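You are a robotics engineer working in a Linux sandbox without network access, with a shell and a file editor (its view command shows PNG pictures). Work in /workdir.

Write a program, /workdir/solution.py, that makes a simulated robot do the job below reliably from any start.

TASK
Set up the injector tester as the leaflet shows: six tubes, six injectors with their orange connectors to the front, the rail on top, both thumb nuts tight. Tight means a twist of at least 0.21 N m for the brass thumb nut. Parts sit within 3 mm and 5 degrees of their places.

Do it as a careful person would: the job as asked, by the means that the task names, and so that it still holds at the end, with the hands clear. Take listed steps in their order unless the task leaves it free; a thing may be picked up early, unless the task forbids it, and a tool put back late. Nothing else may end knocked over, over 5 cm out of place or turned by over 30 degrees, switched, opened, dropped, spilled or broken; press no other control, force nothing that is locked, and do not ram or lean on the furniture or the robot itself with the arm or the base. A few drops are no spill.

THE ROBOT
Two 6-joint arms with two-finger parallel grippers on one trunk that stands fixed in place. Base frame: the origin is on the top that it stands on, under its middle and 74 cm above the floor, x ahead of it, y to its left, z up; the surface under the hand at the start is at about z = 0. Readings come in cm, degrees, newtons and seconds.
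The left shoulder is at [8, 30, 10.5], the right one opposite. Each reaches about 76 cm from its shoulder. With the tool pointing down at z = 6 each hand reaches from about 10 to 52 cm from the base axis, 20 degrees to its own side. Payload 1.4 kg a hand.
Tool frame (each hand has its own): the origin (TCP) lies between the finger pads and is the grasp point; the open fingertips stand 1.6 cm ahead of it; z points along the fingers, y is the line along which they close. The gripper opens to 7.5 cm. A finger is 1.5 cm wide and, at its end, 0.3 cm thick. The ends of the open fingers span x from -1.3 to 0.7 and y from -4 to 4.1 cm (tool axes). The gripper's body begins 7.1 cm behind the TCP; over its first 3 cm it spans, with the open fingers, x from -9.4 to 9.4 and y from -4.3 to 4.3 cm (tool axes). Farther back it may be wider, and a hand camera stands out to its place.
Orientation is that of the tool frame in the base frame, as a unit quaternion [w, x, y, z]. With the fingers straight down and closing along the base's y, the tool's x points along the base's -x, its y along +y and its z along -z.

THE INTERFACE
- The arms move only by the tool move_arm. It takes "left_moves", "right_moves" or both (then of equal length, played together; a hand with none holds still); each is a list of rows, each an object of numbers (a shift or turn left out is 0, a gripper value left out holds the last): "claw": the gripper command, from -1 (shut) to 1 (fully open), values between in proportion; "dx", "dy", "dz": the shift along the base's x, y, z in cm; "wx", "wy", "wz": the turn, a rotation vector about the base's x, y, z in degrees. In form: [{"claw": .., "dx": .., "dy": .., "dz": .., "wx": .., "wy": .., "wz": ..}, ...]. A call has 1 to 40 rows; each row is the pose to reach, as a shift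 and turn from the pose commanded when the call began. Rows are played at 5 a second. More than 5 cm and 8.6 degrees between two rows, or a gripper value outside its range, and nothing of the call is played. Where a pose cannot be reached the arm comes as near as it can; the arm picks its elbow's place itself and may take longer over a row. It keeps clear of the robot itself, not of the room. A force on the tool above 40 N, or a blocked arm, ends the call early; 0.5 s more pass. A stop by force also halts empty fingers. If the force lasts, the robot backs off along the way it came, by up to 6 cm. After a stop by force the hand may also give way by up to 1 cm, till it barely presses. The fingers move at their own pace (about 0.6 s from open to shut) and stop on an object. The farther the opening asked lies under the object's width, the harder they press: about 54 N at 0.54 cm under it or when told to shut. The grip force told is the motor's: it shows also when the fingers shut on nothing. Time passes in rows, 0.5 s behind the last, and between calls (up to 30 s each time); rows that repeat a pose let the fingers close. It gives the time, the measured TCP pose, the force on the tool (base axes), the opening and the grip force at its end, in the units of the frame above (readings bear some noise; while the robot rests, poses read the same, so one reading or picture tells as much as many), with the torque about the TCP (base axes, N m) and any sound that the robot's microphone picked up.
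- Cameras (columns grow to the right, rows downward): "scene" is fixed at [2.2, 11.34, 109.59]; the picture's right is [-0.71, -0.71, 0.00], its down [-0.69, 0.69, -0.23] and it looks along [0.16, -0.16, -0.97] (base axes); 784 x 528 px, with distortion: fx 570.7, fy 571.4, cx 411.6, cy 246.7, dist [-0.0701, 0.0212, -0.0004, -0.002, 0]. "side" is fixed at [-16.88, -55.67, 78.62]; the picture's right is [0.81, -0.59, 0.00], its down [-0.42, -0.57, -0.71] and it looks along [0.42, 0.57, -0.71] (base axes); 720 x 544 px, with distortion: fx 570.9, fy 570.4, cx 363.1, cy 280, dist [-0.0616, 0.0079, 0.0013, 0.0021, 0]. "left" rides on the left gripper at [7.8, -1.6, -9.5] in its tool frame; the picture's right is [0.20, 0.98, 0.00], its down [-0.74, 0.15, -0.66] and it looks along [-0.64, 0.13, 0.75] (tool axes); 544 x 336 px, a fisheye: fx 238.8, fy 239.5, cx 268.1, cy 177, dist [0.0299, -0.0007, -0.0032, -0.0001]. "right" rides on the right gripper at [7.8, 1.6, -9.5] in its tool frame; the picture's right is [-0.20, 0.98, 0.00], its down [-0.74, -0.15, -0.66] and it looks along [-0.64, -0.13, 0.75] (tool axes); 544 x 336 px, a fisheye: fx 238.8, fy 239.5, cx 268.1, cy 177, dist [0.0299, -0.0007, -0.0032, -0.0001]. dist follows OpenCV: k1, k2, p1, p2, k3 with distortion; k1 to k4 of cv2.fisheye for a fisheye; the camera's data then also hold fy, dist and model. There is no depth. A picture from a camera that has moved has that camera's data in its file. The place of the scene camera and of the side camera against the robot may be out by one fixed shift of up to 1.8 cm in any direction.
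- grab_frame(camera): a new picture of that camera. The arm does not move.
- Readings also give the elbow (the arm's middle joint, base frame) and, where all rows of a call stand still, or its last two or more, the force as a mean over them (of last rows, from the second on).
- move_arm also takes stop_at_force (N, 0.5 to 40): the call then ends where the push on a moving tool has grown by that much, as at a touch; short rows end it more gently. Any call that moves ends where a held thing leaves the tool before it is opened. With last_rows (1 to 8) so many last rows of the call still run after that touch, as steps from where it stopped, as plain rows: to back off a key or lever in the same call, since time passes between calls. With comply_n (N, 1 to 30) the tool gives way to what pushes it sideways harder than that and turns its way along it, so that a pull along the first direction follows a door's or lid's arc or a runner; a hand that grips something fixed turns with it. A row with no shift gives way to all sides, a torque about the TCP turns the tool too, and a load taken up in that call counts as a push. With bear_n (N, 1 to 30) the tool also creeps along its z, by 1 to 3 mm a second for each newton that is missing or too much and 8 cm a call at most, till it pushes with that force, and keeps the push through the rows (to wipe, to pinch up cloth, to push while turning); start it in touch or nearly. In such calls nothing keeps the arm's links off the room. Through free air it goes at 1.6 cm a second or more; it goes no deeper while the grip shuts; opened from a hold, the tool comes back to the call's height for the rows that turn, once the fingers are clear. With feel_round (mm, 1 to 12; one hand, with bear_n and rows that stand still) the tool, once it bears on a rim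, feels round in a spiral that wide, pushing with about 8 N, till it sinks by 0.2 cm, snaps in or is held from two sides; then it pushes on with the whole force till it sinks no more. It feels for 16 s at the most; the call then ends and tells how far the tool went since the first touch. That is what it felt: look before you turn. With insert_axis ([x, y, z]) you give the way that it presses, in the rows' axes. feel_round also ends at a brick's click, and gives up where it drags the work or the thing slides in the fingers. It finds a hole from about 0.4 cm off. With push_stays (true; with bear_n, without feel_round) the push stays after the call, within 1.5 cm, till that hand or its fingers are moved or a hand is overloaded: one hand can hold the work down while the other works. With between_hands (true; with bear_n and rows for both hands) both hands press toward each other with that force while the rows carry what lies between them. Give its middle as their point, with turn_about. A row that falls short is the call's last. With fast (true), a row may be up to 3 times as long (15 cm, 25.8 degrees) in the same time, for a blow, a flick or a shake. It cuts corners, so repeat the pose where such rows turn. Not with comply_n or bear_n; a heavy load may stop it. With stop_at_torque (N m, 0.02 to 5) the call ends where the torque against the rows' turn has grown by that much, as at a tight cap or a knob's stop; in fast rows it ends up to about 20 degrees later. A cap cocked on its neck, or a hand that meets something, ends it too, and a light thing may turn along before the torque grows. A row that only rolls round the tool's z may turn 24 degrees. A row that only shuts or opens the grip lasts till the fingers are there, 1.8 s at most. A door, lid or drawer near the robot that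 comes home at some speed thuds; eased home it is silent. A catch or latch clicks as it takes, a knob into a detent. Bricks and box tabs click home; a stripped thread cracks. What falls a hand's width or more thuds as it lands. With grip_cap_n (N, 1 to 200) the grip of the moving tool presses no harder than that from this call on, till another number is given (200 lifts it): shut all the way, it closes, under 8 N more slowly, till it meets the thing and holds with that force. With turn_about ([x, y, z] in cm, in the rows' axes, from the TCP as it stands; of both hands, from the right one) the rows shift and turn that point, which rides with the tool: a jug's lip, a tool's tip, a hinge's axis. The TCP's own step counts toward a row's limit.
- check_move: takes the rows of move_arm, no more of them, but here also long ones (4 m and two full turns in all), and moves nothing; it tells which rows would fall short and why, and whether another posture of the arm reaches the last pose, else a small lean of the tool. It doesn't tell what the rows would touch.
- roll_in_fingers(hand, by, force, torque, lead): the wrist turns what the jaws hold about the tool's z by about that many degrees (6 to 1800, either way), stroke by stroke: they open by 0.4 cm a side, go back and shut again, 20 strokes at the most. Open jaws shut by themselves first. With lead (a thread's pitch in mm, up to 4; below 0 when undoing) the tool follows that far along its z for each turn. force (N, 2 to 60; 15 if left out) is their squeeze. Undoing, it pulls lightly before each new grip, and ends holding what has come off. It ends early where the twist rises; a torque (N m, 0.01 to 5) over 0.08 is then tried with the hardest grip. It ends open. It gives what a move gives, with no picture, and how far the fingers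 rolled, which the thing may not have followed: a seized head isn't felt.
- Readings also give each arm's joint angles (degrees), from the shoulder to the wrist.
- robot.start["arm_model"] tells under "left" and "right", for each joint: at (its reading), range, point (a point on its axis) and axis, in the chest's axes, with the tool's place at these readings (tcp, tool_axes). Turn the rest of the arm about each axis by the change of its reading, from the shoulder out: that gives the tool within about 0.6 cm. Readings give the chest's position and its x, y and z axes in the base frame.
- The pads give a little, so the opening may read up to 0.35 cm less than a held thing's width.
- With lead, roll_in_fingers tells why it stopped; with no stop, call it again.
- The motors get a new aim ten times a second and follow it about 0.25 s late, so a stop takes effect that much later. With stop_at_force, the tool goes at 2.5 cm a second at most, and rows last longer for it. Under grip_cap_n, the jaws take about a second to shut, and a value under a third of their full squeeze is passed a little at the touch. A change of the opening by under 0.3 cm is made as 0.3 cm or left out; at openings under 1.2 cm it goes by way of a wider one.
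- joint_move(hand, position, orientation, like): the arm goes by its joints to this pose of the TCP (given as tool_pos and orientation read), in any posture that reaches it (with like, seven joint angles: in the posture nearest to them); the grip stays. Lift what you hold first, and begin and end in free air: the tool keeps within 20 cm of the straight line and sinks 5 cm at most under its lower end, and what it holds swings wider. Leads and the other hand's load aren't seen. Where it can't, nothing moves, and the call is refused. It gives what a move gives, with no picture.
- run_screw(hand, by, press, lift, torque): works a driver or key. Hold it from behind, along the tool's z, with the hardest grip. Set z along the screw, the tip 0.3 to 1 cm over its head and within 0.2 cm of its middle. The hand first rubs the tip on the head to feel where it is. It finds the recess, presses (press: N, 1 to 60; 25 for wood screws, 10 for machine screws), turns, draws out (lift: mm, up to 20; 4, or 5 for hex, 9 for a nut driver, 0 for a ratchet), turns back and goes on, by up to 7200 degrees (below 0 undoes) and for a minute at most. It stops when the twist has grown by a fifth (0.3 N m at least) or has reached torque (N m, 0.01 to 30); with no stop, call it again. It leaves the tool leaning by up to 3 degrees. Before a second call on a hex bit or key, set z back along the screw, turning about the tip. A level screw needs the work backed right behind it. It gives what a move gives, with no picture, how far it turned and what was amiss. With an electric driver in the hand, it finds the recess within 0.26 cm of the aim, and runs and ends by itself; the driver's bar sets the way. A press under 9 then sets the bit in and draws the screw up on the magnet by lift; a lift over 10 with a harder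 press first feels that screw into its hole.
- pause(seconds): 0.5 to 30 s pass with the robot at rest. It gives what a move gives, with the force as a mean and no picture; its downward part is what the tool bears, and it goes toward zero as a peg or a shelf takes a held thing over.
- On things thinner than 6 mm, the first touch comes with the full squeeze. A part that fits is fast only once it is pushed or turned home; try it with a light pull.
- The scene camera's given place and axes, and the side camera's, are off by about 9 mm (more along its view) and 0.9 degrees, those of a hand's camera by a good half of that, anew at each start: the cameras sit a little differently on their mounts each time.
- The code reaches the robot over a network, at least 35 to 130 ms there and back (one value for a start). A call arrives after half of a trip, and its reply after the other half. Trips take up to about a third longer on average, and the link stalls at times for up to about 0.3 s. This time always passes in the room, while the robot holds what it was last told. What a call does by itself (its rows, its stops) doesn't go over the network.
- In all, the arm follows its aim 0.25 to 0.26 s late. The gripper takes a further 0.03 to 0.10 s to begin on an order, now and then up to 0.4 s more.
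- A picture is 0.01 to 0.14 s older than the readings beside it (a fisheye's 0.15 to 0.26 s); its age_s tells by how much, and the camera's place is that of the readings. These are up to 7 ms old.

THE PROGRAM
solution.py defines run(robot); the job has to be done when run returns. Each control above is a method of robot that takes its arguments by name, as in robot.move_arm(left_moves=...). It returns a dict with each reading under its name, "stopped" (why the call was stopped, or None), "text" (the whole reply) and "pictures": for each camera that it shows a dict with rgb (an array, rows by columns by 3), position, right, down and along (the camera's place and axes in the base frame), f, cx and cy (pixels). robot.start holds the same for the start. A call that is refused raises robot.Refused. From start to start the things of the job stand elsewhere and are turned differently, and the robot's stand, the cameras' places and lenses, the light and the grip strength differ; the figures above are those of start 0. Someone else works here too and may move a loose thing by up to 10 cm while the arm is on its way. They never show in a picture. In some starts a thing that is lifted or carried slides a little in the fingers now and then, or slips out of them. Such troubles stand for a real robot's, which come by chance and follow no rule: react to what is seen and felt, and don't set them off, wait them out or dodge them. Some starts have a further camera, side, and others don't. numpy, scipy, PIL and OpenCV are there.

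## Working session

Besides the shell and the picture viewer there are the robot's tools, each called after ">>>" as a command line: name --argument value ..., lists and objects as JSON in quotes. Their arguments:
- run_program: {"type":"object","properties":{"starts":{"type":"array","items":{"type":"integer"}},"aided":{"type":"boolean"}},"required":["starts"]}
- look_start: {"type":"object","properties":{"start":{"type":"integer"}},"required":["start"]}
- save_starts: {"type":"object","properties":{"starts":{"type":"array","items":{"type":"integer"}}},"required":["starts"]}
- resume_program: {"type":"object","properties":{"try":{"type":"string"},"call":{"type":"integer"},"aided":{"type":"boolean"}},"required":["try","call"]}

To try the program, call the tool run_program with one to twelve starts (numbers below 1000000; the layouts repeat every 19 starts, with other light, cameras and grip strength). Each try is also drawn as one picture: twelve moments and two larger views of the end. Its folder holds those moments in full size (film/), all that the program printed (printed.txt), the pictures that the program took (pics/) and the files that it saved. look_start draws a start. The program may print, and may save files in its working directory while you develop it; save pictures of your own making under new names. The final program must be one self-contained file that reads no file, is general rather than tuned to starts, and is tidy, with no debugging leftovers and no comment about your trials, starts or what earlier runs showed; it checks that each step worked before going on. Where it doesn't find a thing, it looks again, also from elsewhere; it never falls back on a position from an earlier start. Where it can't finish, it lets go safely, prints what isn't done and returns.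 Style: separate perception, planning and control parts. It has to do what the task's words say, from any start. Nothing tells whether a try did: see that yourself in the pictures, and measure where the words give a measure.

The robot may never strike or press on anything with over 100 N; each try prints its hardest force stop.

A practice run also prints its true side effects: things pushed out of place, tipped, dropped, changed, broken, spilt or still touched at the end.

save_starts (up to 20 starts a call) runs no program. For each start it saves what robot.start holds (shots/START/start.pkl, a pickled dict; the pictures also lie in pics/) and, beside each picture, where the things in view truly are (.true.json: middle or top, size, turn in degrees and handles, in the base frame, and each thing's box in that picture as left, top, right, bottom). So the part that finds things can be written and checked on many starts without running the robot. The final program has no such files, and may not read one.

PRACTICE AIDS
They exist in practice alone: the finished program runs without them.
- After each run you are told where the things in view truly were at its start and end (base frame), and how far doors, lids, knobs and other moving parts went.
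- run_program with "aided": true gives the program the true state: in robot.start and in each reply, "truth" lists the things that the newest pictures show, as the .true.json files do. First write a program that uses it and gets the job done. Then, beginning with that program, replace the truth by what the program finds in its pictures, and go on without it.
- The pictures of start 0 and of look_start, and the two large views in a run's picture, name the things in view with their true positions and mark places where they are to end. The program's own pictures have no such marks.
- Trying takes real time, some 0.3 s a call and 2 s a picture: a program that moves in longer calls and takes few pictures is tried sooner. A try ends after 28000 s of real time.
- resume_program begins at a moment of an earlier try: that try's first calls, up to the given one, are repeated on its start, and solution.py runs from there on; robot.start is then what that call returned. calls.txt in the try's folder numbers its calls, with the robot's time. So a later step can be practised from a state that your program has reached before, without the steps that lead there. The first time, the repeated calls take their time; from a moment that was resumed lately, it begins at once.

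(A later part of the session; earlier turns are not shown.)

```bash
cd /workdir/dev/src; cat 55_survey.py 57_bench.py 60_space.py 62_grasp.py
```

```text
# ======================================================================================
# Perception: searching the whole bench
# ======================================================================================

def patch(xs, ys, z):
    return np.array([[x, y, z] for x in xs for y in ys], float)


def circle(radius, z, count=8):
    return np.array([rot_z(2 * np.pi * k / count) @ [radius, 0, z] for k in range(count)])


def on_axis(*heights):
    return np.outer(heights, UP)


class Kind:
    """A kind of thing: its shape, spots of known paint on it, and the poses in which it may rest.

    Around the first group of spots, at the distance halo, that paint should not show.
    """

    def __init__(self, name, shape, spots, halo, rests, number=1):
        self.name, self.shape, self.spots, self.halo, self.rests, self.number = name, shape, spots, halo, rests, number
        self.middle = spots[0][1].mean(0)
        self.size = np.ptp(surface_points(shape), axis=0).max()


def turns(rest, step_deg, first_deg=-180, last_deg=179):
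    return [make_pose(rotation=rot_z(DEG * yaw)) @ rest for yaw in range(first_deg, last_deg + 1, step_deg)]


def lying(height, roll_deg=0):
    return make_pose(height * UP, rot_y(np.pi / 2) @ rot_z(roll_deg * DEG))


UPRIGHT = np.eye(4)
STANDS = Kind("stand", STAND, [("slate", patch(np.linspace(-4.3, 4.3, 4), np.linspace(-18.8, 18.8, 10), 1)),
                               ("black", patch([-4.3, 4.3], np.linspace(-17, 17, 10), 1))], 2.0,
              turns(UPRIGHT, 3, -45, 45))
LEAFLETS = Kind("leaflet", LEAFLET, [("white", np.vstack([patch([0.57 * z], np.linspace(-20.3, 20.3, 8), z)
                                                          for z in (1, 9, 17, 25)]))], 2.2, turns(UPRIGHT, 3, -30, 30))
HOLDERS = Kind("holder", HOLDER, [("white", patch([-5.2, 0, 5.2], np.linspace(-6.9, 6.9, 7), 2))], 3.0,
               turns(UPRIGHT, 6, -90, 89))
TUBES = Kind("tube", TUBE, [("white", np.vstack([circle(1.1, 9.8), circle(1.1, 8.8)])),
                            ("glass", on_axis(1, 2.5, 4, 5.5, 7))], 1.3, [UPRIGHT, *turns(lying(1.5), 10)], 6)
INJECTORS = Kind("injector", INJECTOR, [("orange", patch([-1.5, -2.0], [-0.3, 0.3], 4.4)),
                                        ("black", on_axis(5, 5.8, 6.4))], 1.4,
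                 [*turns(make_pose(0.6 * UP), 12), *turns(lying(0.93, 83), 12), *turns(lying(0.93, -83), 12)], 6)
RAILS = Kind("rail", RAIL, [("red", patch([-0.6, 0.6], np.linspace(-16.2, 16.2, 12), 1.5))], 2.2,
             [*turns(UPRIGHT, 3, -90, 89), *turns(lying(1.29), 3)])
NUTS = Kind("thumb nut", NUT, [("brass", circle(0.9, 1.4))], 1.3,
            [UPRIGHT, make_pose(1.8 * UP, rot_x(np.pi)), *turns(lying(1.38), 30)], 2)


class TopView:
    """A picture redrawn as seen from straight above, in layers that are true to scale at their heights."""

    CELL = 0.35
    UNSEEN = 0.45

    def __init__(self, picture, low, high):
        self.picture, self.layers = picture, {}
        self.places = np.stack(np.meshgrid(*map(np.arange, low, high, [self.CELL] * 2), indexing="ij"), -1)

    def layer(self, height, paint):
        if height not in self.layers:
            pixels = self.picture.pixels(np.dstack([self.places, np.full(self.places.shape[:2], height)]))
            self.layers[height] = self.picture.shows(pixels, 0), self.picture.sample(pixels)
        if (height, paint) not in self.layers:
            shown, colours = self.layers[height]
            self.layers[height, paint] = np.where(shown, likeness(colours, paint), self.UNSEEN).astype(np.float32)
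        return self.layers[height, paint]

    def mean_at(self, points, paint):
        """For each cell, how much the points, counted from there, look like the paint."""
        size = self.places.shape[1::-1]
        shifts = [np.float32([[1, 0, -round(y / self.CELL)], [0, 1, -round(x / self.CELL)]]) for x, y, _ in points]
        return sum(cv2.warpAffine(self.layer(round(point[2]), paint), shift, size, flags=cv2.INTER_NEAREST)
                   for point, shift in zip(points, shifts)) / len(points)

    def score(self, kind, pose):
        """For each cell, how much a thing at the pose, counted from there, suits the picture."""
        groups = [(paint, transform(pose, points)) for paint, points in kind.spots]
        paint, points = groups[0]
        halo = (points[:, None] + circle(kind.halo, 0, 12)).reshape(-1, 3)
        hull = cv2.convexHull(points[:, :2].astype(np.float32))
        halo = halo[[cv2.pointPolygonTest(hull, tuple(p[:2]), True) < -0.9 * kind.halo for p in halo]]
        halo = halo[np.linspace(0, len(halo) - 1, min(len(halo), 10 + len(points) // 2)).astype(int)]
        return np.prod([self.mean_at(p, c) ** (1 if p is points else 0.5) for c, p in groups]
                       + [1 - self.mean_at(halo, paint)], axis=0)

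    def guesses(self, kind, rests, least):
        """For each place that looks like a thing of the kind, its likeliest poses there."""
        rests = [shifted(rest, -transform(rest, kind.middle) * [1, 1, 0]) for rest in rests]
        scores = np.array([self.score(kind, rest) for rest in rests])
        best = scores.max(0)
        for _ in range(2 * kind.number + 2):
            cell = np.unravel_index(best.argmax(), best.shape)
            if best[cell] < least:
                return
            near = np.linalg.norm(self.places - self.places[cell], axis=-1) < 2 * kind.halo
            best[np.linalg.norm(self.places - self.places[cell], axis=-1) < (2.6 if kind.number > 1 else 8)] = 0
            local, poses = scores[:, near], {}
            for k in np.argsort(-local.max(1)):
                if local[k].max() > 0.6 * local.max():
                    poses.setdefault(tuple(rests[k][2].round(2)),
                                     shifted(rests[k], [*self.places[near][local[k].argmax()], 0]))
            yield list(poses.values())


def on_bench(pose, shift, turn_deg, rise=0.1, tilt_deg=0.3):
    """Covariance, in its own axes, of the pose of a thing that rests on the bench."""
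    back = block_diag(pose[:3, :3].T, pose[:3, :3].T)
    return back @ spread(np.array([shift, shift, rise]), np.array([tilt_deg, tilt_deg, turn_deg])) @ back.T


def fit_body(picture, shape, pose, cov, screens=(), search=True):
    return fit_outline(picture, [Body(shape, pose)], screens, pose, cov, search)


def find(view, kind, screens, fallen=False, rise=0.1, least=0.3):
    """Matches for the things of a kind that a top view shows; with fallen, also for those that are not upright."""
    rests = [rest for rest in kind.rests if fallen or tilt_of(rest) < 0.1]
    for poses in view.guesses(kind, rests, least):
        matches = [fit_body(view.picture, kind.shape, pose, on_bench(pose, 0.35, 60 / kind.size, rise), screens)
                   for pose in poses]
        yield max(matches, key=lambda match: match.quality)


# ======================================================================================
# Perception: what is known about the bench
# ======================================================================================

SEAT_Z = {TUBES: FLOOR_Z, INJECTORS: 10.4, RAILS: 16.0, NUTS: 19.3}
RAIL_TOP = 18.58
SURE = {LEAFLETS: 0.55, HOLDERS: 0.55, RAILS: 0.8, TUBES: 0.68, INJECTORS: 0.62, NUTS: 0.72}


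class Thing(Body):
    """A loose thing of some kind."""

    def __init__(self, kind, pose):
        super().__init__(kind.shape, pose, spread(0.1, 1))
        self.kind = kind
        self.width = None

    def is_near(self, pose, limit):
        return np.linalg.norm(transform(pose, self.kind.middle) - transform(self.pose, self.kind.middle)) < limit


def between_pads(pose):
    """The pose in the tool frame into which the pads press a round part from a given pose in that frame."""
    held = transform(inverse(pose), [0, 0, 0.5]) * UP
    turn = Rotation.from_rotvec(np.cross(pose[:3, 2], unit(pose[:3, 2] * [1, 0, 1]))).as_matrix() @ pose[:3, :3]
    return make_pose(transform(pose, held) * [1, 0, 1] - turn @ held, turn)


class Bench:
    """The stand, the parts that are in place in it, and the loose things around it."""

    def __init__(self, calibration):
        self.calibration = calibration
        self.things = []
        self.placed = {}

    @property
    def stand(self):
        return Body(STAND, self.calibration.stand)

    def seat(self, kind, slot):
        """The pose of a part that is in its place."""
        y = 0.0 if kind is RAILS else STUD_Y[slot] if kind is NUTS else HOLE_Y[slot]
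        return self.calibration.stand @ make_pose([0, y, SEAT_Z[kind]])

    def part(self, kind, slot):
        return Body(kind.shape, self.calibration.stand @ self.placed[kind, slot])

    def put(self, kind, slot, rise=0.0):
        self.placed[kind, slot] = shifted(inverse(self.calibration.stand) @ self.seat(kind, slot), rise * UP)

    def loose(self, kind):
        return [thing for thing in self.things if thing.kind is kind]

    def bodies(self, *without):
        """All but the stand, and but some loose things or (kind, slot) pairs."""
        return ([self.part(*key) for key in self.placed if key not in without]
                + [thing for thing in self.things if thing not in without])

    def obstacles(self, *without):
        return [self.stand] + self.bodies(*without)

    def landmarks(self):
        """The stand and the parts that it holds in known poses, and the keys of these parts."""
        keys = [key for key in self.placed if key[0] is not NUTS]
        return [self.stand] + [self.part(*key) for key in keys], keys

    def take_in(self, view, screens, kinds, fallen=False, rise=0.1):
        """Bring the loose things up to date from a top view. Returns those that it showed."""
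        shown = []
        for kind in kinds:
            hiding = screens + self.obstacles(*[t for t in self.things if t.kind is kind or t.kind is not LEAFLETS])
            matches = [match for match in find(view, kind, hiding, fallen, rise)
                       if match.quality >= SURE[kind] and match.share > 0.4]
            for match in sorted(matches, key=lambda match: -match.quality * match.count)[:kind.number]:
                known = [thing for thing in self.loose(kind) if thing.is_near(match.pose, 2.2)]
                if not any(thing in shown for thing in known):
                    thing = known[0] if known else Thing(kind, match.pose)
                    thing.pose = match.pose
                    self.things = [thing] + [other for other in self.things if other is not thing]
                    shown.append(thing)
            free = kind.number - sum(placed is kind for placed, _ in self.placed)
            stale = [thing for thing in self.loose(kind) if thing not in shown]
            gone = [thing for thing in stale if self.is_gone(view.picture, thing, screens)]
            kept = [thing for thing in self.loose(kind) if thing not in gone]
            self.things = [thing for thing in self.things if thing not in gone + kept[free:] or thing in shown]
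        return shown

    def is_gone(self, picture, thing, screens):
        match = fit_body(picture, thing.shape, thing.pose, on_bench(thing.pose, 0.4, 3), screens + self.obstacles(thing))
        return match.share > 0.7 and match.quality < SURE[thing.kind] - 0.15


# ======================================================================================
# Planning: free space and paths
# ======================================================================================

def tool_pose(position, heading, tilt, lean=0.0):
    """A tool that points down, tilted toward heading and leaning about that direction."""
    return make_pose(position, rot_z(heading) @ rot_x(lean) @ rot_y(-tilt) @ TOOL_DOWN)


def park_pose(hand):
    heading = 105 * DEG * SIDE[hand]
    return tool_pose(arm_base(hand) + rot_z(heading) @ [31, 0, 14.5], heading, 26 * DEG)


def berth(hand, joints, tool):
    """Balls round an arm that the other one has to keep out of."""
    return np.vstack(arm_balls(hand, joints, tool)) + [0, 0, 0, 2.5]


def straight(start, end, step=1.5, turn_deg=5.0):
    """Poses on the straight way from start (left out) to end."""
    shift = end[:3, 3] - start[:3, 3]
    turn = twist_between(start, end)[3:]
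    count = int(max(np.linalg.norm(shift) / step, np.linalg.norm(turn) / DEG / turn_deg)) + 1
    return [shifted(start @ from_twist(np.r_[0, 0, 0, turn * k / count]), shift * k / count)
            for k in range(1, count + 1)]


class Space:
    """The room that one arm has, with a given opening and load, among the things around it."""

    def __init__(self, hand, calibration, obstacles, balls, width, load=None):
        self.hand, self.calibration = hand, calibration
        clouds = [np.c_[body.surface, np.zeros(len(body.surface))] for body in obstacles]
        self.balls = np.vstack([*clouds, balls, TRUNK_BALLS])
        carried = [Body(gripper_shape(hand, round(width, 1)), np.eye(4))] + ([load] if load else [])
        solids = [(body.pose, solid) for body in carried for solid in body.solids]
        self.normals = np.vstack([solid.normals @ pose[:3, :3].T for pose, solid in solids])
        self.offsets = np.hstack([solid.offsets + solid.normals @ pose[:3, :3].T @ pose[:3, 3]
                                  for pose, solid in solids])
        self.firsts = np.cumsum([0] + [len(solid.offsets) for _, solid in solids[:-1]])
        self.corners = np.vstack([transform(pose, solid.corners) for pose, solid in solids])

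    def joints(self, tool):
        return self.calibration.joints(self.hand, tool)

    def slack(self, tool):
        return joint_slack(self.joints(tool))

    def lowest(self, tool):
        """Height of the lowest point of the gripper, its camera and its load."""
        camera = HAND_BALLS[self.hand][-1]
        return min(transform(tool, self.corners)[:, 2].min(), transform(tool, camera[:3])[2] - camera[3])

    def gap(self, tool):
        """The least distance (up to 3 cm) to anything but the bench; below 0 if the pose is not possible."""
        joints = self.joints(tool)
        if joint_slack(joints) < 0 or self.lowest(tool) < -0.3:
            return -9.0
        near, far = arm_balls(self.hand, joints, tool)
        balls = np.vstack([self.balls, near])
        to_links = (cdist(far[:, :3], balls[:, :3]) - far[:, 3:]).min(0) - balls[:, 3]
        local = transform(inverse(tool), balls[:, :3])
        reach = balls[:, 3:] + 3
        close = np.all((local > self.corners.min(0) - reach) & (local < self.corners.max(0) + reach), 1)
        heights = local[close] @ self.normals.T - self.offsets
        to_hand = np.maximum.reduceat(heights, self.firsts, 1).min(1) - balls[close, 3]
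        return min(to_links.min() - 0.5, to_hand.min(initial=3.0))

    def least_gap(self, poses, enough=-np.inf):
        """The least gap over some poses; the search ends at the first that is under enough."""
        least = 3.0
        for pose in poses:
            least = min(least, self.gap(pose))
            if least < enough:
                break
        return least

    def raised(self, tool, height, inward=0.0):
        """A pose above tool, tilted outward as far as the wrist needs, with nothing below height."""
        out = unit((tool[:3, 3] - arm_base(self.hand)) * [1, 1, 0])
        for back, tilt in itertools.product((0, 4, 8), DEG * np.arange(0, 70, 4)):
            turn = Rotation.from_rotvec(tilt * np.cross(out, UP)).as_matrix()
            pose = make_pose(tool[:3, 3] - (inward + back) * out, turn @ tool[:3, :3])
            pose = shifted(pose, max(0, height - self.lowest(pose)) * UP)
            if self.slack(pose) > 1:
                return pose
        return None

    def swing(self, start, end):
        """Poses on the way on which all joints turn evenly."""
        first, last = self.joints(start), self.joints(end)
        count = int(np.max(np.abs(last - first) / DEG / [2.5, 2.5, 3, 4, 4, 5])) + 1
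        return [self.calibration.tool(self.hand, joints) for joints in np.linspace(first, last, count + 1)[1:]]

    def passable(self, way, start, margin):
        """Whether a way keeps the margin, but for its ends, which may lie nearer to things."""
        ends = [(pose, min(self.gap(pose), self.lowest(pose)) - 0.15) for pose in (start, way[-1])]
        for pose in way[len(way) // 2::4] + way[::-1]:
            needed = min([margin] + [gap + 0.1 * np.linalg.norm(pose[:3, 3] - end[:3, 3]) for end, gap in ends])
            if min(self.gap(pose), self.lowest(pose)) < max(needed, -1):
                return False
        return True

    def way(self, start, end, height=0.0, margin=1.5):
        """A free way from start to end that crosses at least at the given height, or None."""
        for inward, rise in itertools.product((0, 8, 16), (0, 4, 8, 12, 17, 23)):
            above = self.raised(start, height + rise, inward), self.raised(end, height + rise, inward)
            if above[0] is None or above[1] is None:
                continue
            for climb in (straight, self.swing):
                way = climb(start, above[0]) + self.swing(*above) + climb(above[1], end)
                if self.passable(way, start, margin):
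                    return way
        return self.detour(start, end, margin)

    def detour(self, start, end, margin, tries=400):
        """A free way found by growing two trees of random postures toward each other, or None."""
        random = np.random.default_rng(0)
        trees = [[(self.joints(pose), [pose])] for pose in (start, end)]
        for attempt in range(tries):
            grown, other = trees[attempt % 2], trees[1 - attempt % 2]
            joints, way = grown[random.integers(len(grown))]
            joints = joints + DEG * random.normal(size=6) * [15, 15, 15, 20, 12, 25] * random.uniform(0.2, 1.5)
            pose = self.calibration.tool(self.hand, joints)
            if self.gap(pose) < 0 or not np.allclose(self.joints(pose), joints, atol=0.01):
                continue
            branch = self.swing(way[-1], pose)
            if self.passable(branch, way[-1], margin):
                grown.append((joints, way + branch))
                rest = min(other, key=lambda node: np.linalg.norm(node[0] - joints))[1]
                link = self.swing(pose, rest[-1])
                if self.gap(pose) >= margin and self.passable(link, pose, margin):
                    whole = way + branch + link + rest[::-1]
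                    return whole[::-1] if attempt % 2 else whole
        return None


# ======================================================================================
# Planning: viewpoints and grasps
# ======================================================================================

def heading_from(hand, point):
    way = point - arm_base(hand)
    return np.arctan2(way[1], way[0])


def viewpoints(space, point, distances, slopes_deg, lowest, count=30, seed=0):
    """Free tool poses whose camera sees a point from a range of distances and of angles from the vertical."""
    random, poses = np.random.default_rng(seed), []
    for _ in range(100 * count):
        aside = DEG * random.uniform(12, 35)
        tool = tool_pose(point, heading_from(space.hand, point) + DEG * random.uniform(-80, 80),
                         DEG * random.uniform(*slopes_deg) - aside, DEG * random.uniform(-20, 20))
        eye = random.uniform(*distances) * np.array([np.sin(aside), 0, -np.cos(aside)])
        tool = tool @ make_pose(eye - camera_mount(space.hand)[:3, 3])
        if space.slack(tool) > 5 and space.lowest(tool) > lowest and space.gap(tool) > 2.9:
            poses.append(tool)
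            if len(poses) == count:
                break
    return poses


def view_merit(picture, part, screens, other_eye):
    """How well a picture from a planned place would show a part, beside one that is taken from other_eye.

    The stand should show below the part, and the plain bench behind it.
    """
    eye = picture.pose[:3, 3]
    ray = unit(part.position - eye)
    across = np.cross(ray, unit(part.position - other_eye))[2]
    below = picture.shows(picture.pixels(part.position - on_axis(3, 6, 9, 12, 15)))
    plain = 1.0 if ray[2] < -0.72 * abs(ray[0]) else 0.35
    return (Outline(picture, [part], screens, part.pose).share ** 2 * abs(across) * below.mean() * plain
            / np.linalg.norm(part.surface - eye, axis=1).max())


class Grip:
    """How a kind of part is held and put in.

    The point at height on the part's axis lies depth ahead of the TCP, where the part is width wide.
    The tool may head in the directions headings of the part's frame; a round part allows any.
    The part is lifted out by lift, and enters its place from entry above its seat.
    """

    def __init__(self, height, depth, width, tilts, lift, entry, headings=None):
        self.height, self.depth, self.width, self.lift, self.entry = height, depth, width, lift, entry
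        self.tilts = DEG * np.array(tilts)
        self.round = headings is None
        self.headings = DEG * np.array(range(-180, 180, 10) if self.round else headings)

    def tool(self, heading, tilt):
        """The tool's pose in the part's frame."""
        return tool_pose(self.height * UP, heading, tilt) @ make_pose([0, 0, -self.depth])


GRIPS = {TUBES: Grip(9.1, 0.1, 3.0, range(0, 61, 6), 2.0, 4.7),
         INJECTORS: Grip(4.2, 0.7, 1.88, range(0, 61, 6), 3.0, 1.6, (-10, 0, 10, 170, 180, -170)),
         RAILS: Grip(3.5, 0.9, 1.4, range(18, 55, 6), 3.0, 4.6, range(-180, 180, 10)),
         NUTS: Grip(1.39, 0.7, 2.78, range(0, 49, 6), 3.0, 1.3)}
HOVER = 0.8
PICK_PLAY = 2.0
RELEASE_PLAY = 0.7
SWING_PLAY = 1.6


class Stance:
    """A tool pose at a part, the pose from which the open fingers come or to which they leave, and its cost."""

    def __init__(self, tool, away, cost):
        self.tool, self.away, self.cost = tool, away, cost


def stance(space, part, tool, rise):
    """The stance at a part that rises or sinks by rise in the fingers, or None if there is no room."""
    held = [tool] + straight(tool, shifted(tool, rise * UP), 2.0)
    slack = min(space.slack(held[0]), space.slack(held[-1]))
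    if slack < 2.5 or space.lowest(tool) < 0.1:
        return None
    gap = space.least_gap(held, 0.1)
    if gap < 0.1:
        return None
    stances = []
    for back in (UP, unit(UP - tool[:3, 2]), -tool[:3, 2]):
        away = shifted(tool, back * (part.surface[:, 2].max() - tool[2, 3] + 2.5) / back[2])
        room = min(gap, space.least_gap(straight(tool, away, 2.0), 0.1))
        if room >= 0.1:
            stances.append(Stance(tool, away, 2 / min(room, 1.5) + 8 / min(slack, 20) - 0.1 * space.gap(away)))
    return min(stances, key=lambda found: found.cost, default=None)


class Transfer:
    """A plan to take a thing with one hand and to bring it to a goal pose."""

    def __init__(self, hand, thing, pick, place, goal, cost):
        self.hand, self.thing, self.pick, self.place, self.goal, self.cost = hand, thing, pick, place, goal, cost


def plan_transfer(picking, placing, thing, seat):
    """The best transfer of a thing to a seat, given one arm's spaces for picking and placing; or None."""
    grip, plans = GRIPS[thing.kind], []
    seats = [seat, seat @ make_pose(rotation=rot_z(np.pi))] if thing.kind is RAILS else [seat]
    for tilt in grip.tilts:
        picks = [(heading, stance(picking, thing, thing.pose @ grip.tool(heading, tilt), grip.lift))
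                 for heading in grip.headings]
        picks = sorted([item for item in picks if item[1]], key=lambda item: item[1].cost)
        for heading, pick in picks[:1] if grip.round else picks:
            goals = [seat @ make_pose(rotation=rot_z(turn)) for turn in grip.headings] if grip.round else seats
            for goal in goals:
                place = stance(placing, Body(thing.shape, goal), goal @ grip.tool(heading, tilt), grip.entry + HOVER)
                if place:
                    cost = pick.cost + place.cost + (tilt / DEG / 30) ** 2
                    plans.append(Transfer(picking.hand, thing, pick, place, goal, cost))
    return min(plans, key=lambda plan: plan.cost, default=None)


class Stroke:
    """How one hand turns a nut: tilted, and clockwise about the stud through some headings.

    The wrist cannot point the tool straight down as high as the nuts sit, so it cannot simply roll.
    """

    def __init__(self, hand, tilt, headings):
        self.hand, self.tilt, self.headings = hand, tilt, headings
        self.angle = headings[0] - headings[-1]
        self.merit = self.angle - 1.2 * tilt

    def tools(self, nut):
        """The tool's poses from the stroke's start to its end."""
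        return [nut @ GRIPS[NUTS].tool(heading, self.tilt) for heading in self.headings]


def plan_strokes(space, highest, lowest):
    """The free strokes of one arm for a nut on its way between two poses."""
    for tilt in DEG * np.arange(24, 49, 6):
        def is_free(heading):
            tools = [nut @ GRIPS[NUTS].tool(heading, tilt) for nut in (highest, lowest)]
            return all(space.slack(tool) > 4 and space.gap(tool) > 0.1 and space.gap(shifted(tool, 0.8 * UP)) > 0.8
                       for tool in tools)

        for free, run in itertools.groupby(DEG * np.arange(176, -180, -4), is_free):
            headings = np.array(list(run))
            if free and len(headings) > 8:
                yield Stroke(space.hand, tilt, headings)
```

```bash
cd /workdir/dev/src; cat 70_arm.py 75_eyes.py
```

```text
# ======================================================================================
# Control: the arms
# ======================================================================================

class Trouble(Exception):
    """A step did not work as planned."""


FULL_WIDTH = 7.5


class Arm:
    """One arm: its readings, its true pose by the calibration, and its moves."""

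    def __init__(self, rig, hand):
        self.rig, self.hand = rig, hand
        self.mount = camera_mount(hand)
        self.trim = np.eye(4)
        self.load = None

    def reading(self, name):
        return np.array(self.rig.readings[f"{self.hand}_{name}"], float)

    @property
    def reported(self):
        """The tool's pose as the motors tell it."""
        return make_pose(self.reading("tool_pos"),
                         Rotation.from_quat(np.roll(self.reading("orientation"), -1)).as_matrix())

    @property
    def joints(self):
        joints = solve_joints(self.hand, self.reported)
        return DEG * np.delete(self.reading("joint angles"), 2) if joints is None else joints

    @property
    def tool(self):
        """The tool's true pose: that of the calibration, trimmed by what the last picture from nearby showed."""
        return self.rig.calibration.tool(self.hand, self.joints) @ self.trim

    @property
    def width(self):
        return float(self.reading("gripper_width"))

    @property
    def holds(self):
        """Whether the fingers still have their load between them."""
        return self.load is not None and self.width > 0.5

    @property
    def force(self):
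        return self.reading("wrist_force")

    @property
    def twist(self):
        """Torque about the vertical on the tool, from the part of it that the big joints' friction leaves alone."""
        line = self.reported[:3, :3] @ WRIST_TO_TCP
        return float(self.reading("wrist_torque") @ line / line[2])

    def bodies(self, tool):
        """The gripper and its load at a tool pose."""
        gripper = Body(gripper_shape(self.hand, round(self.width, 1)), tool)
        return [gripper, Body(self.load.shape, tool @ self.load.pose)] if self.load else [gripper]

    def play(self, rows, **options):
        """One call of move_arm. Returns why it stopped early, or None."""
        self.rig.readings = self.rig.robot.move_arm(**{f"{self.hand}_moves": rows}, **options)
        return self.rig.readings["stopped"]

    def aim(self, tool):
        """The pose that the motors have to report for the tool to truly be at a pose."""
        joints = self.rig.calibration.joints(self.hand, tool @ inverse(self.trim))
        if joints is None:
            raise Trouble("a pose is out of reach")
        return arm_chain(self.hand, joints)[2]

    def rows(self, aims):
        """Rows that lead from the reported pose through the aims."""
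        start = self.reported
        steps = [np.r_[aim[:3, 3] - start[:3, 3], start[:3, :3] @ twist_between(start, aim)[3:] / DEG]
                 for aim in aims]
        return [dict(zip(("dx", "dy", "dz", "wx", "wy", "wz"), step.tolist())) for step in steps]

    def follow(self, poses, **options):
        """Lead the tool through poses and let it come to rest. Returns why it stopped early, or None."""
        aims = [self.reported]
        for pose in poses:
            aims += straight(aims[-1], self.aim(pose), 3.0, 8.2)
        aims = aims[1:]
        while aims:
            now, aims = straight(self.reported, aims[0], 4.5, 8.0) + aims[1:36], aims[36:]
            stopped = self.play(self.rows(now if aims else now + now[-1:]), **options)
            miss = twist_between(self.reported, now[-1])
            if stopped or np.linalg.norm(miss[:3]) > 2.0 or np.linalg.norm(miss[3:]) > 6 * DEG:
                return stopped or "the arm fell short"
        return None

    def move(self, poses):
        """Lead the tool through free poses."""
        stopped = self.follow(poses)
        if stopped:
            raise Trouble(f"the {self.hand} arm stopped: {stopped}")

    def move_to(self, pose):
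        self.move(straight(self.tool, pose))

    def creep(self, tool, sink=0.0, **options):
        """Take most of a short way to a pose, as the joints overshoot it when they break loose, and sink further."""
        near = self.tool @ from_twist(0.7 * twist_between(self.tool, tool))
        return self.follow(straight(self.tool, shifted(near, -sink * UP), 0.4), **options)

    def settle(self, tool, shift, turn=1.5 * DEG):
        """Creep toward a near pose until the tool is within a shift and a turn of it; its height matters less."""
        for _ in range(4):
            miss = (tool[:3, 3] - self.tool[:3, 3]) * [1, 1, 0.6]
            if np.linalg.norm(miss) < shift and np.linalg.norm(twist_between(self.tool, tool)[3:]) < turn:
                break
            stopped = self.creep(tool)
            if stopped:
                raise Trouble(f"the {self.hand} arm stopped: {stopped}")

    def open(self, width=FULL_WIDTH, **options):
        self.play([{"claw": float(np.clip(2 * width / FULL_WIDTH - 1, -1, 1))}] * 2, **options)


class Rig:
    """The robot: its two arms, their calibration and its cameras."""

    def __init__(self, robot):
        self.robot, self.readings = robot, robot.start
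        self.calibration = Calibration()
        self.arms = {hand: Arm(self, hand) for hand in HANDS}
        self.gains = {}

    def other(self, arm):
        return next(other for other in self.arms.values() if other is not arm)

    def picture(self, camera, pose=None):
        """A new picture with balanced colours; pose is where the camera truly is, if that is known."""
        picture = Picture(self.robot.grab_frame(camera=camera)["pictures"][camera])
        if pose is not None:
            picture.pose = pose
        self.gains[camera] = picture.balance(self.calibration.stand[1, 3], self.gains.get(camera))
        return picture

    def space(self, arm, obstacles, width=None, load=None):
        """The room that an arm has beside the other one."""
        other = self.other(arm)
        return Space(arm.hand, self.calibration, obstacles + other.bodies(other.tool),
                     berth(other.hand, other.joints, other.tool),
                     arm.width if width is None else width, load)


# ======================================================================================
# Control: taking pictures and keeping the bench up to date
# ======================================================================================

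class Sight:
    """A hand's picture, the grippers and loads that may stand in its way, and the tool's pose with its covariance."""

    def __init__(self, picture, screens, tool, cov):
        self.picture, self.screens, self.tool, self.cov = picture, screens, tool, cov

    def doubt(self, pose):
        """Covariance that the camera's uncertain place adds to what the picture tells about a pose."""
        carry = adjoint(inverse(pose) @ self.tool)
        return carry @ self.cov @ carry.T


class Eyes:
    """Takes the pictures and hands them to perception."""

    def __init__(self, rig, bench):
        self.rig, self.bench = rig, bench
        self.scene_in_stand = None

    def hide_arms(self, picture, arms):
        """Leave out what some arms hide. Returns their grippers and loads."""
        screens = []
        for arm in arms:
            picture.cover(np.vstack(arm_balls(arm.hand, arm.joints, arm.tool)) * [1, 1, 1, 1.2])
            screens += arm.bodies(arm.tool)
        return screens

    def scene(self):
        """A top view of the whole bench, and what stands in its way."""
        pose = None if self.scene_in_stand is None else self.bench.stand.pose @ self.scene_in_stand
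        picture = self.rig.picture("scene", pose)
        screens = self.hide_arms(picture, self.rig.arms.values())
        return TopView(picture, (2, -82), (72, 86)), screens

    def find_stand(self):
        """Find the stand in the scene picture and start the calibration from there."""
        view, screens = self.scene()
        match = max(find(view, STANDS, screens, rise=1.0), key=lambda m: m.quality * m.count, default=None)
        if match is None or match.quality < 0.5:
            return False
        self.rig.calibration.restart(match.pose)
        self.scene_in_stand = inverse(match.pose) @ view.picture.pose
        return True

    def survey(self, kinds, fallen=False):
        view, screens = self.scene()
        self.bench.take_in(view, screens, kinds, fallen, 0.3)
        note('survey', [(t.kind.name[:3], *pz(t.pose)[[0, 1, 4]].round().astype(int).tolist()) for t in self.bench.things if t.kind in kinds])  #D
        overlay('survey', view.picture, self.bench.obstacles(), screens, 1.5)  #D

    def find_mount(self, arm):
        """Find how the camera sits on the hand from the outline of the fingers."""
        design = camera_mount(arm.hand)
        picture = self.rig.picture(arm.hand)
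        picture.pose = design
        match = fit_outline(picture, arm.bodies(np.eye(4)), [], design, spread(np.array([0.3, 0.3, 0.55]), 0.35))
        arm.mount = design @ inverse(match.pose) @ design
        note('mount', match.quality, tw(design, arm.mount))  #D
        return match.quality > 0.7

    def look(self, arm, strained=False):
        """Take a hand's picture, and trim the tool's pose where it shows the stand.

        The calibration learns from it too, unless the arm is strained by a touch or by the rail's weight.
        """
        arm.trim = np.eye(4)
        calibration, tool = self.rig.calibration, arm.tool
        strained = strained or (arm.load is not None and arm.load.kind is RAILS)
        picture = self.rig.picture(arm.hand, tool @ arm.mount)
        others = self.hide_arms(picture, [self.rig.other(arm)])
        landmarks, keys = self.bench.landmarks()
        screens = others + arm.bodies(tool) + self.bench.bodies(*keys)
        cov = calibration.uncertainty(arm.hand, arm.joints) + strained * spread(0.12, 0.4)
        for scale in (1, 4):
            match = fit_outline(picture, landmarks, screens, tool, scale * cov)
            if match.count < 80:
                break
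            note('look', arm.hand, match.count, match.quality, tw(tool, tool @ inverse(match.pose) @ tool))  #D
            if match.quality > 0.5:
                in_stand = inverse(calibration.stand) @ tool @ inverse(match.pose) @ tool
                if not strained:
                    calibration.add(arm.hand, arm.joints, in_stand, match.information)
                arm.trim = inverse(arm.tool) @ calibration.stand @ in_stand
                cov = match.cov
                break
        picture.pose = arm.tool @ arm.mount
        return Sight(picture, others + arm.bodies(arm.tool), arm.tool, cov)

    def look_around(self, arm, point, kinds, fallen=False, reach=14):
        """Bring the things near a point up to date from a hand's picture. Returns those that it showed."""
        sight = self.look(arm)
        view = TopView(sight.picture, point[:2] - reach, point[:2] + reach)
        shown = self.bench.take_in(view, sight.screens, kinds, fallen)
        overlay('around', sight.picture, self.bench.obstacles(), sight.screens)  #D
        return shown

    def locate(self, sight, body, cov, *without):
        """Fit one body in a sight; without names it among the bench's things."""
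        return fit_body(sight.picture, body.shape, body.pose, cov + sight.doubt(body.pose),
                        sight.screens + self.bench.obstacles(*without))

    def measure_load(self, arm, sight):
        """Find how the part sits in the fingers, where it may have slid. Returns whether it was seen there."""
        arm.load.pose = between_pads(arm.load.pose)
        tool = arm.tool
        gripper, part = arm.bodies(tool)
        screens = [gripper] + self.bench.obstacles()
        spin = np.r_[0, 0, 0, arm.load.pose[:3, 2]] * (2 * DEG if arm.load.kind in (INJECTORS, RAILS) else 0)
        rock = 1.0 if arm.load.kind is RAILS else 0.3
        firm, slid = [fit_outline(sight.picture, [part], screens, tool, cov) for cov in (
            spread(np.array([0.08, 0.03, 0.08]), np.array([rock, 0.7, rock])) + np.outer(spin, spin),
            spread(np.array([0.35, 0.03, 0.35]), np.array([rock, 4, rock])) + np.outer(spin, spin) * 4)]
        match = slid if slid.quality > firm.quality + 0.04 else firm
        note('load', firm.quality, firm.count, tw(tool, firm.pose), 'SLID' if match is slid else 'or', slid.quality, tw(tool, slid.pose))  #D
        if match.quality > 0.4:
            arm.load.pose, arm.load.cov = inverse(tool) @ match.pose @ arm.load.pose, match.cov
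        overlay('load', sight.picture, [*arm.bodies(tool), *self.bench.obstacles()])  #D
        return match.quality > 0.4

    def watch_load(self, arm, sight):
        """After measure_load, correct the part's pose by where the other hand's camera sees it."""
        view = self.look(self.rig.other(arm))
        in_hand = 4 * arm.load.cov + spread(0.06, 0.3)
        both = sight.cov + in_hand + view.doubt(arm.tool)
        screens = [body for body in view.screens if body.shape is not arm.load.shape] + self.bench.obstacles()
        match = max([fit_outline(view.picture, arm.bodies(arm.tool)[1:], screens, arm.tool, scale * both)
                     for scale in (0.3, 1, 3)], key=lambda match: match.quality)
        note('watch', match.quality, match.count, tw(arm.tool, match.pose))  #D
        if match.quality > 0.66:
            pull = np.linalg.solve(both, twist_between(arm.tool, match.pose))
            arm.trim, arm.load.pose = arm.trim @ from_twist(sight.cov @ pull), from_twist(in_hand @ pull) @ arm.load.pose
        overlay('watch', view.picture, [*arm.bodies(arm.tool), *self.bench.obstacles()])  #D

    def check_part(self, sight, kind, slot):
        """Look for a part at its seat. Returns the match, and whether it shows the part in place."""
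        expected = self.bench.part(kind, slot)
        turn = 4 if kind is INJECTORS else 0.01
        match = self.locate(sight, expected, spread(0.07, np.array([0.7, 0.7, turn])), (kind, slot))
        loose = self.locate(sight, expected, spread(np.array([0.2, 0.2, 0.6]), np.array([3, 3, 3 * turn])), (kind, slot))
        if loose.quality > match.quality + 0.08:
            match = loose
        miss = twist_between(expected.pose, match.pose)
        note('check', kind.name, slot, match.quality, match.count, 'LOOSE' if match is loose else '', tw(expected.pose, match.pose), tr(kind.name, transform(match.pose, kind.middle)))  #D
        return match, bool(match.quality > 0.5 and np.linalg.norm(miss[:3]) < 0.27 and np.linalg.norm(miss[3:]) < 3.5 * DEG)
```

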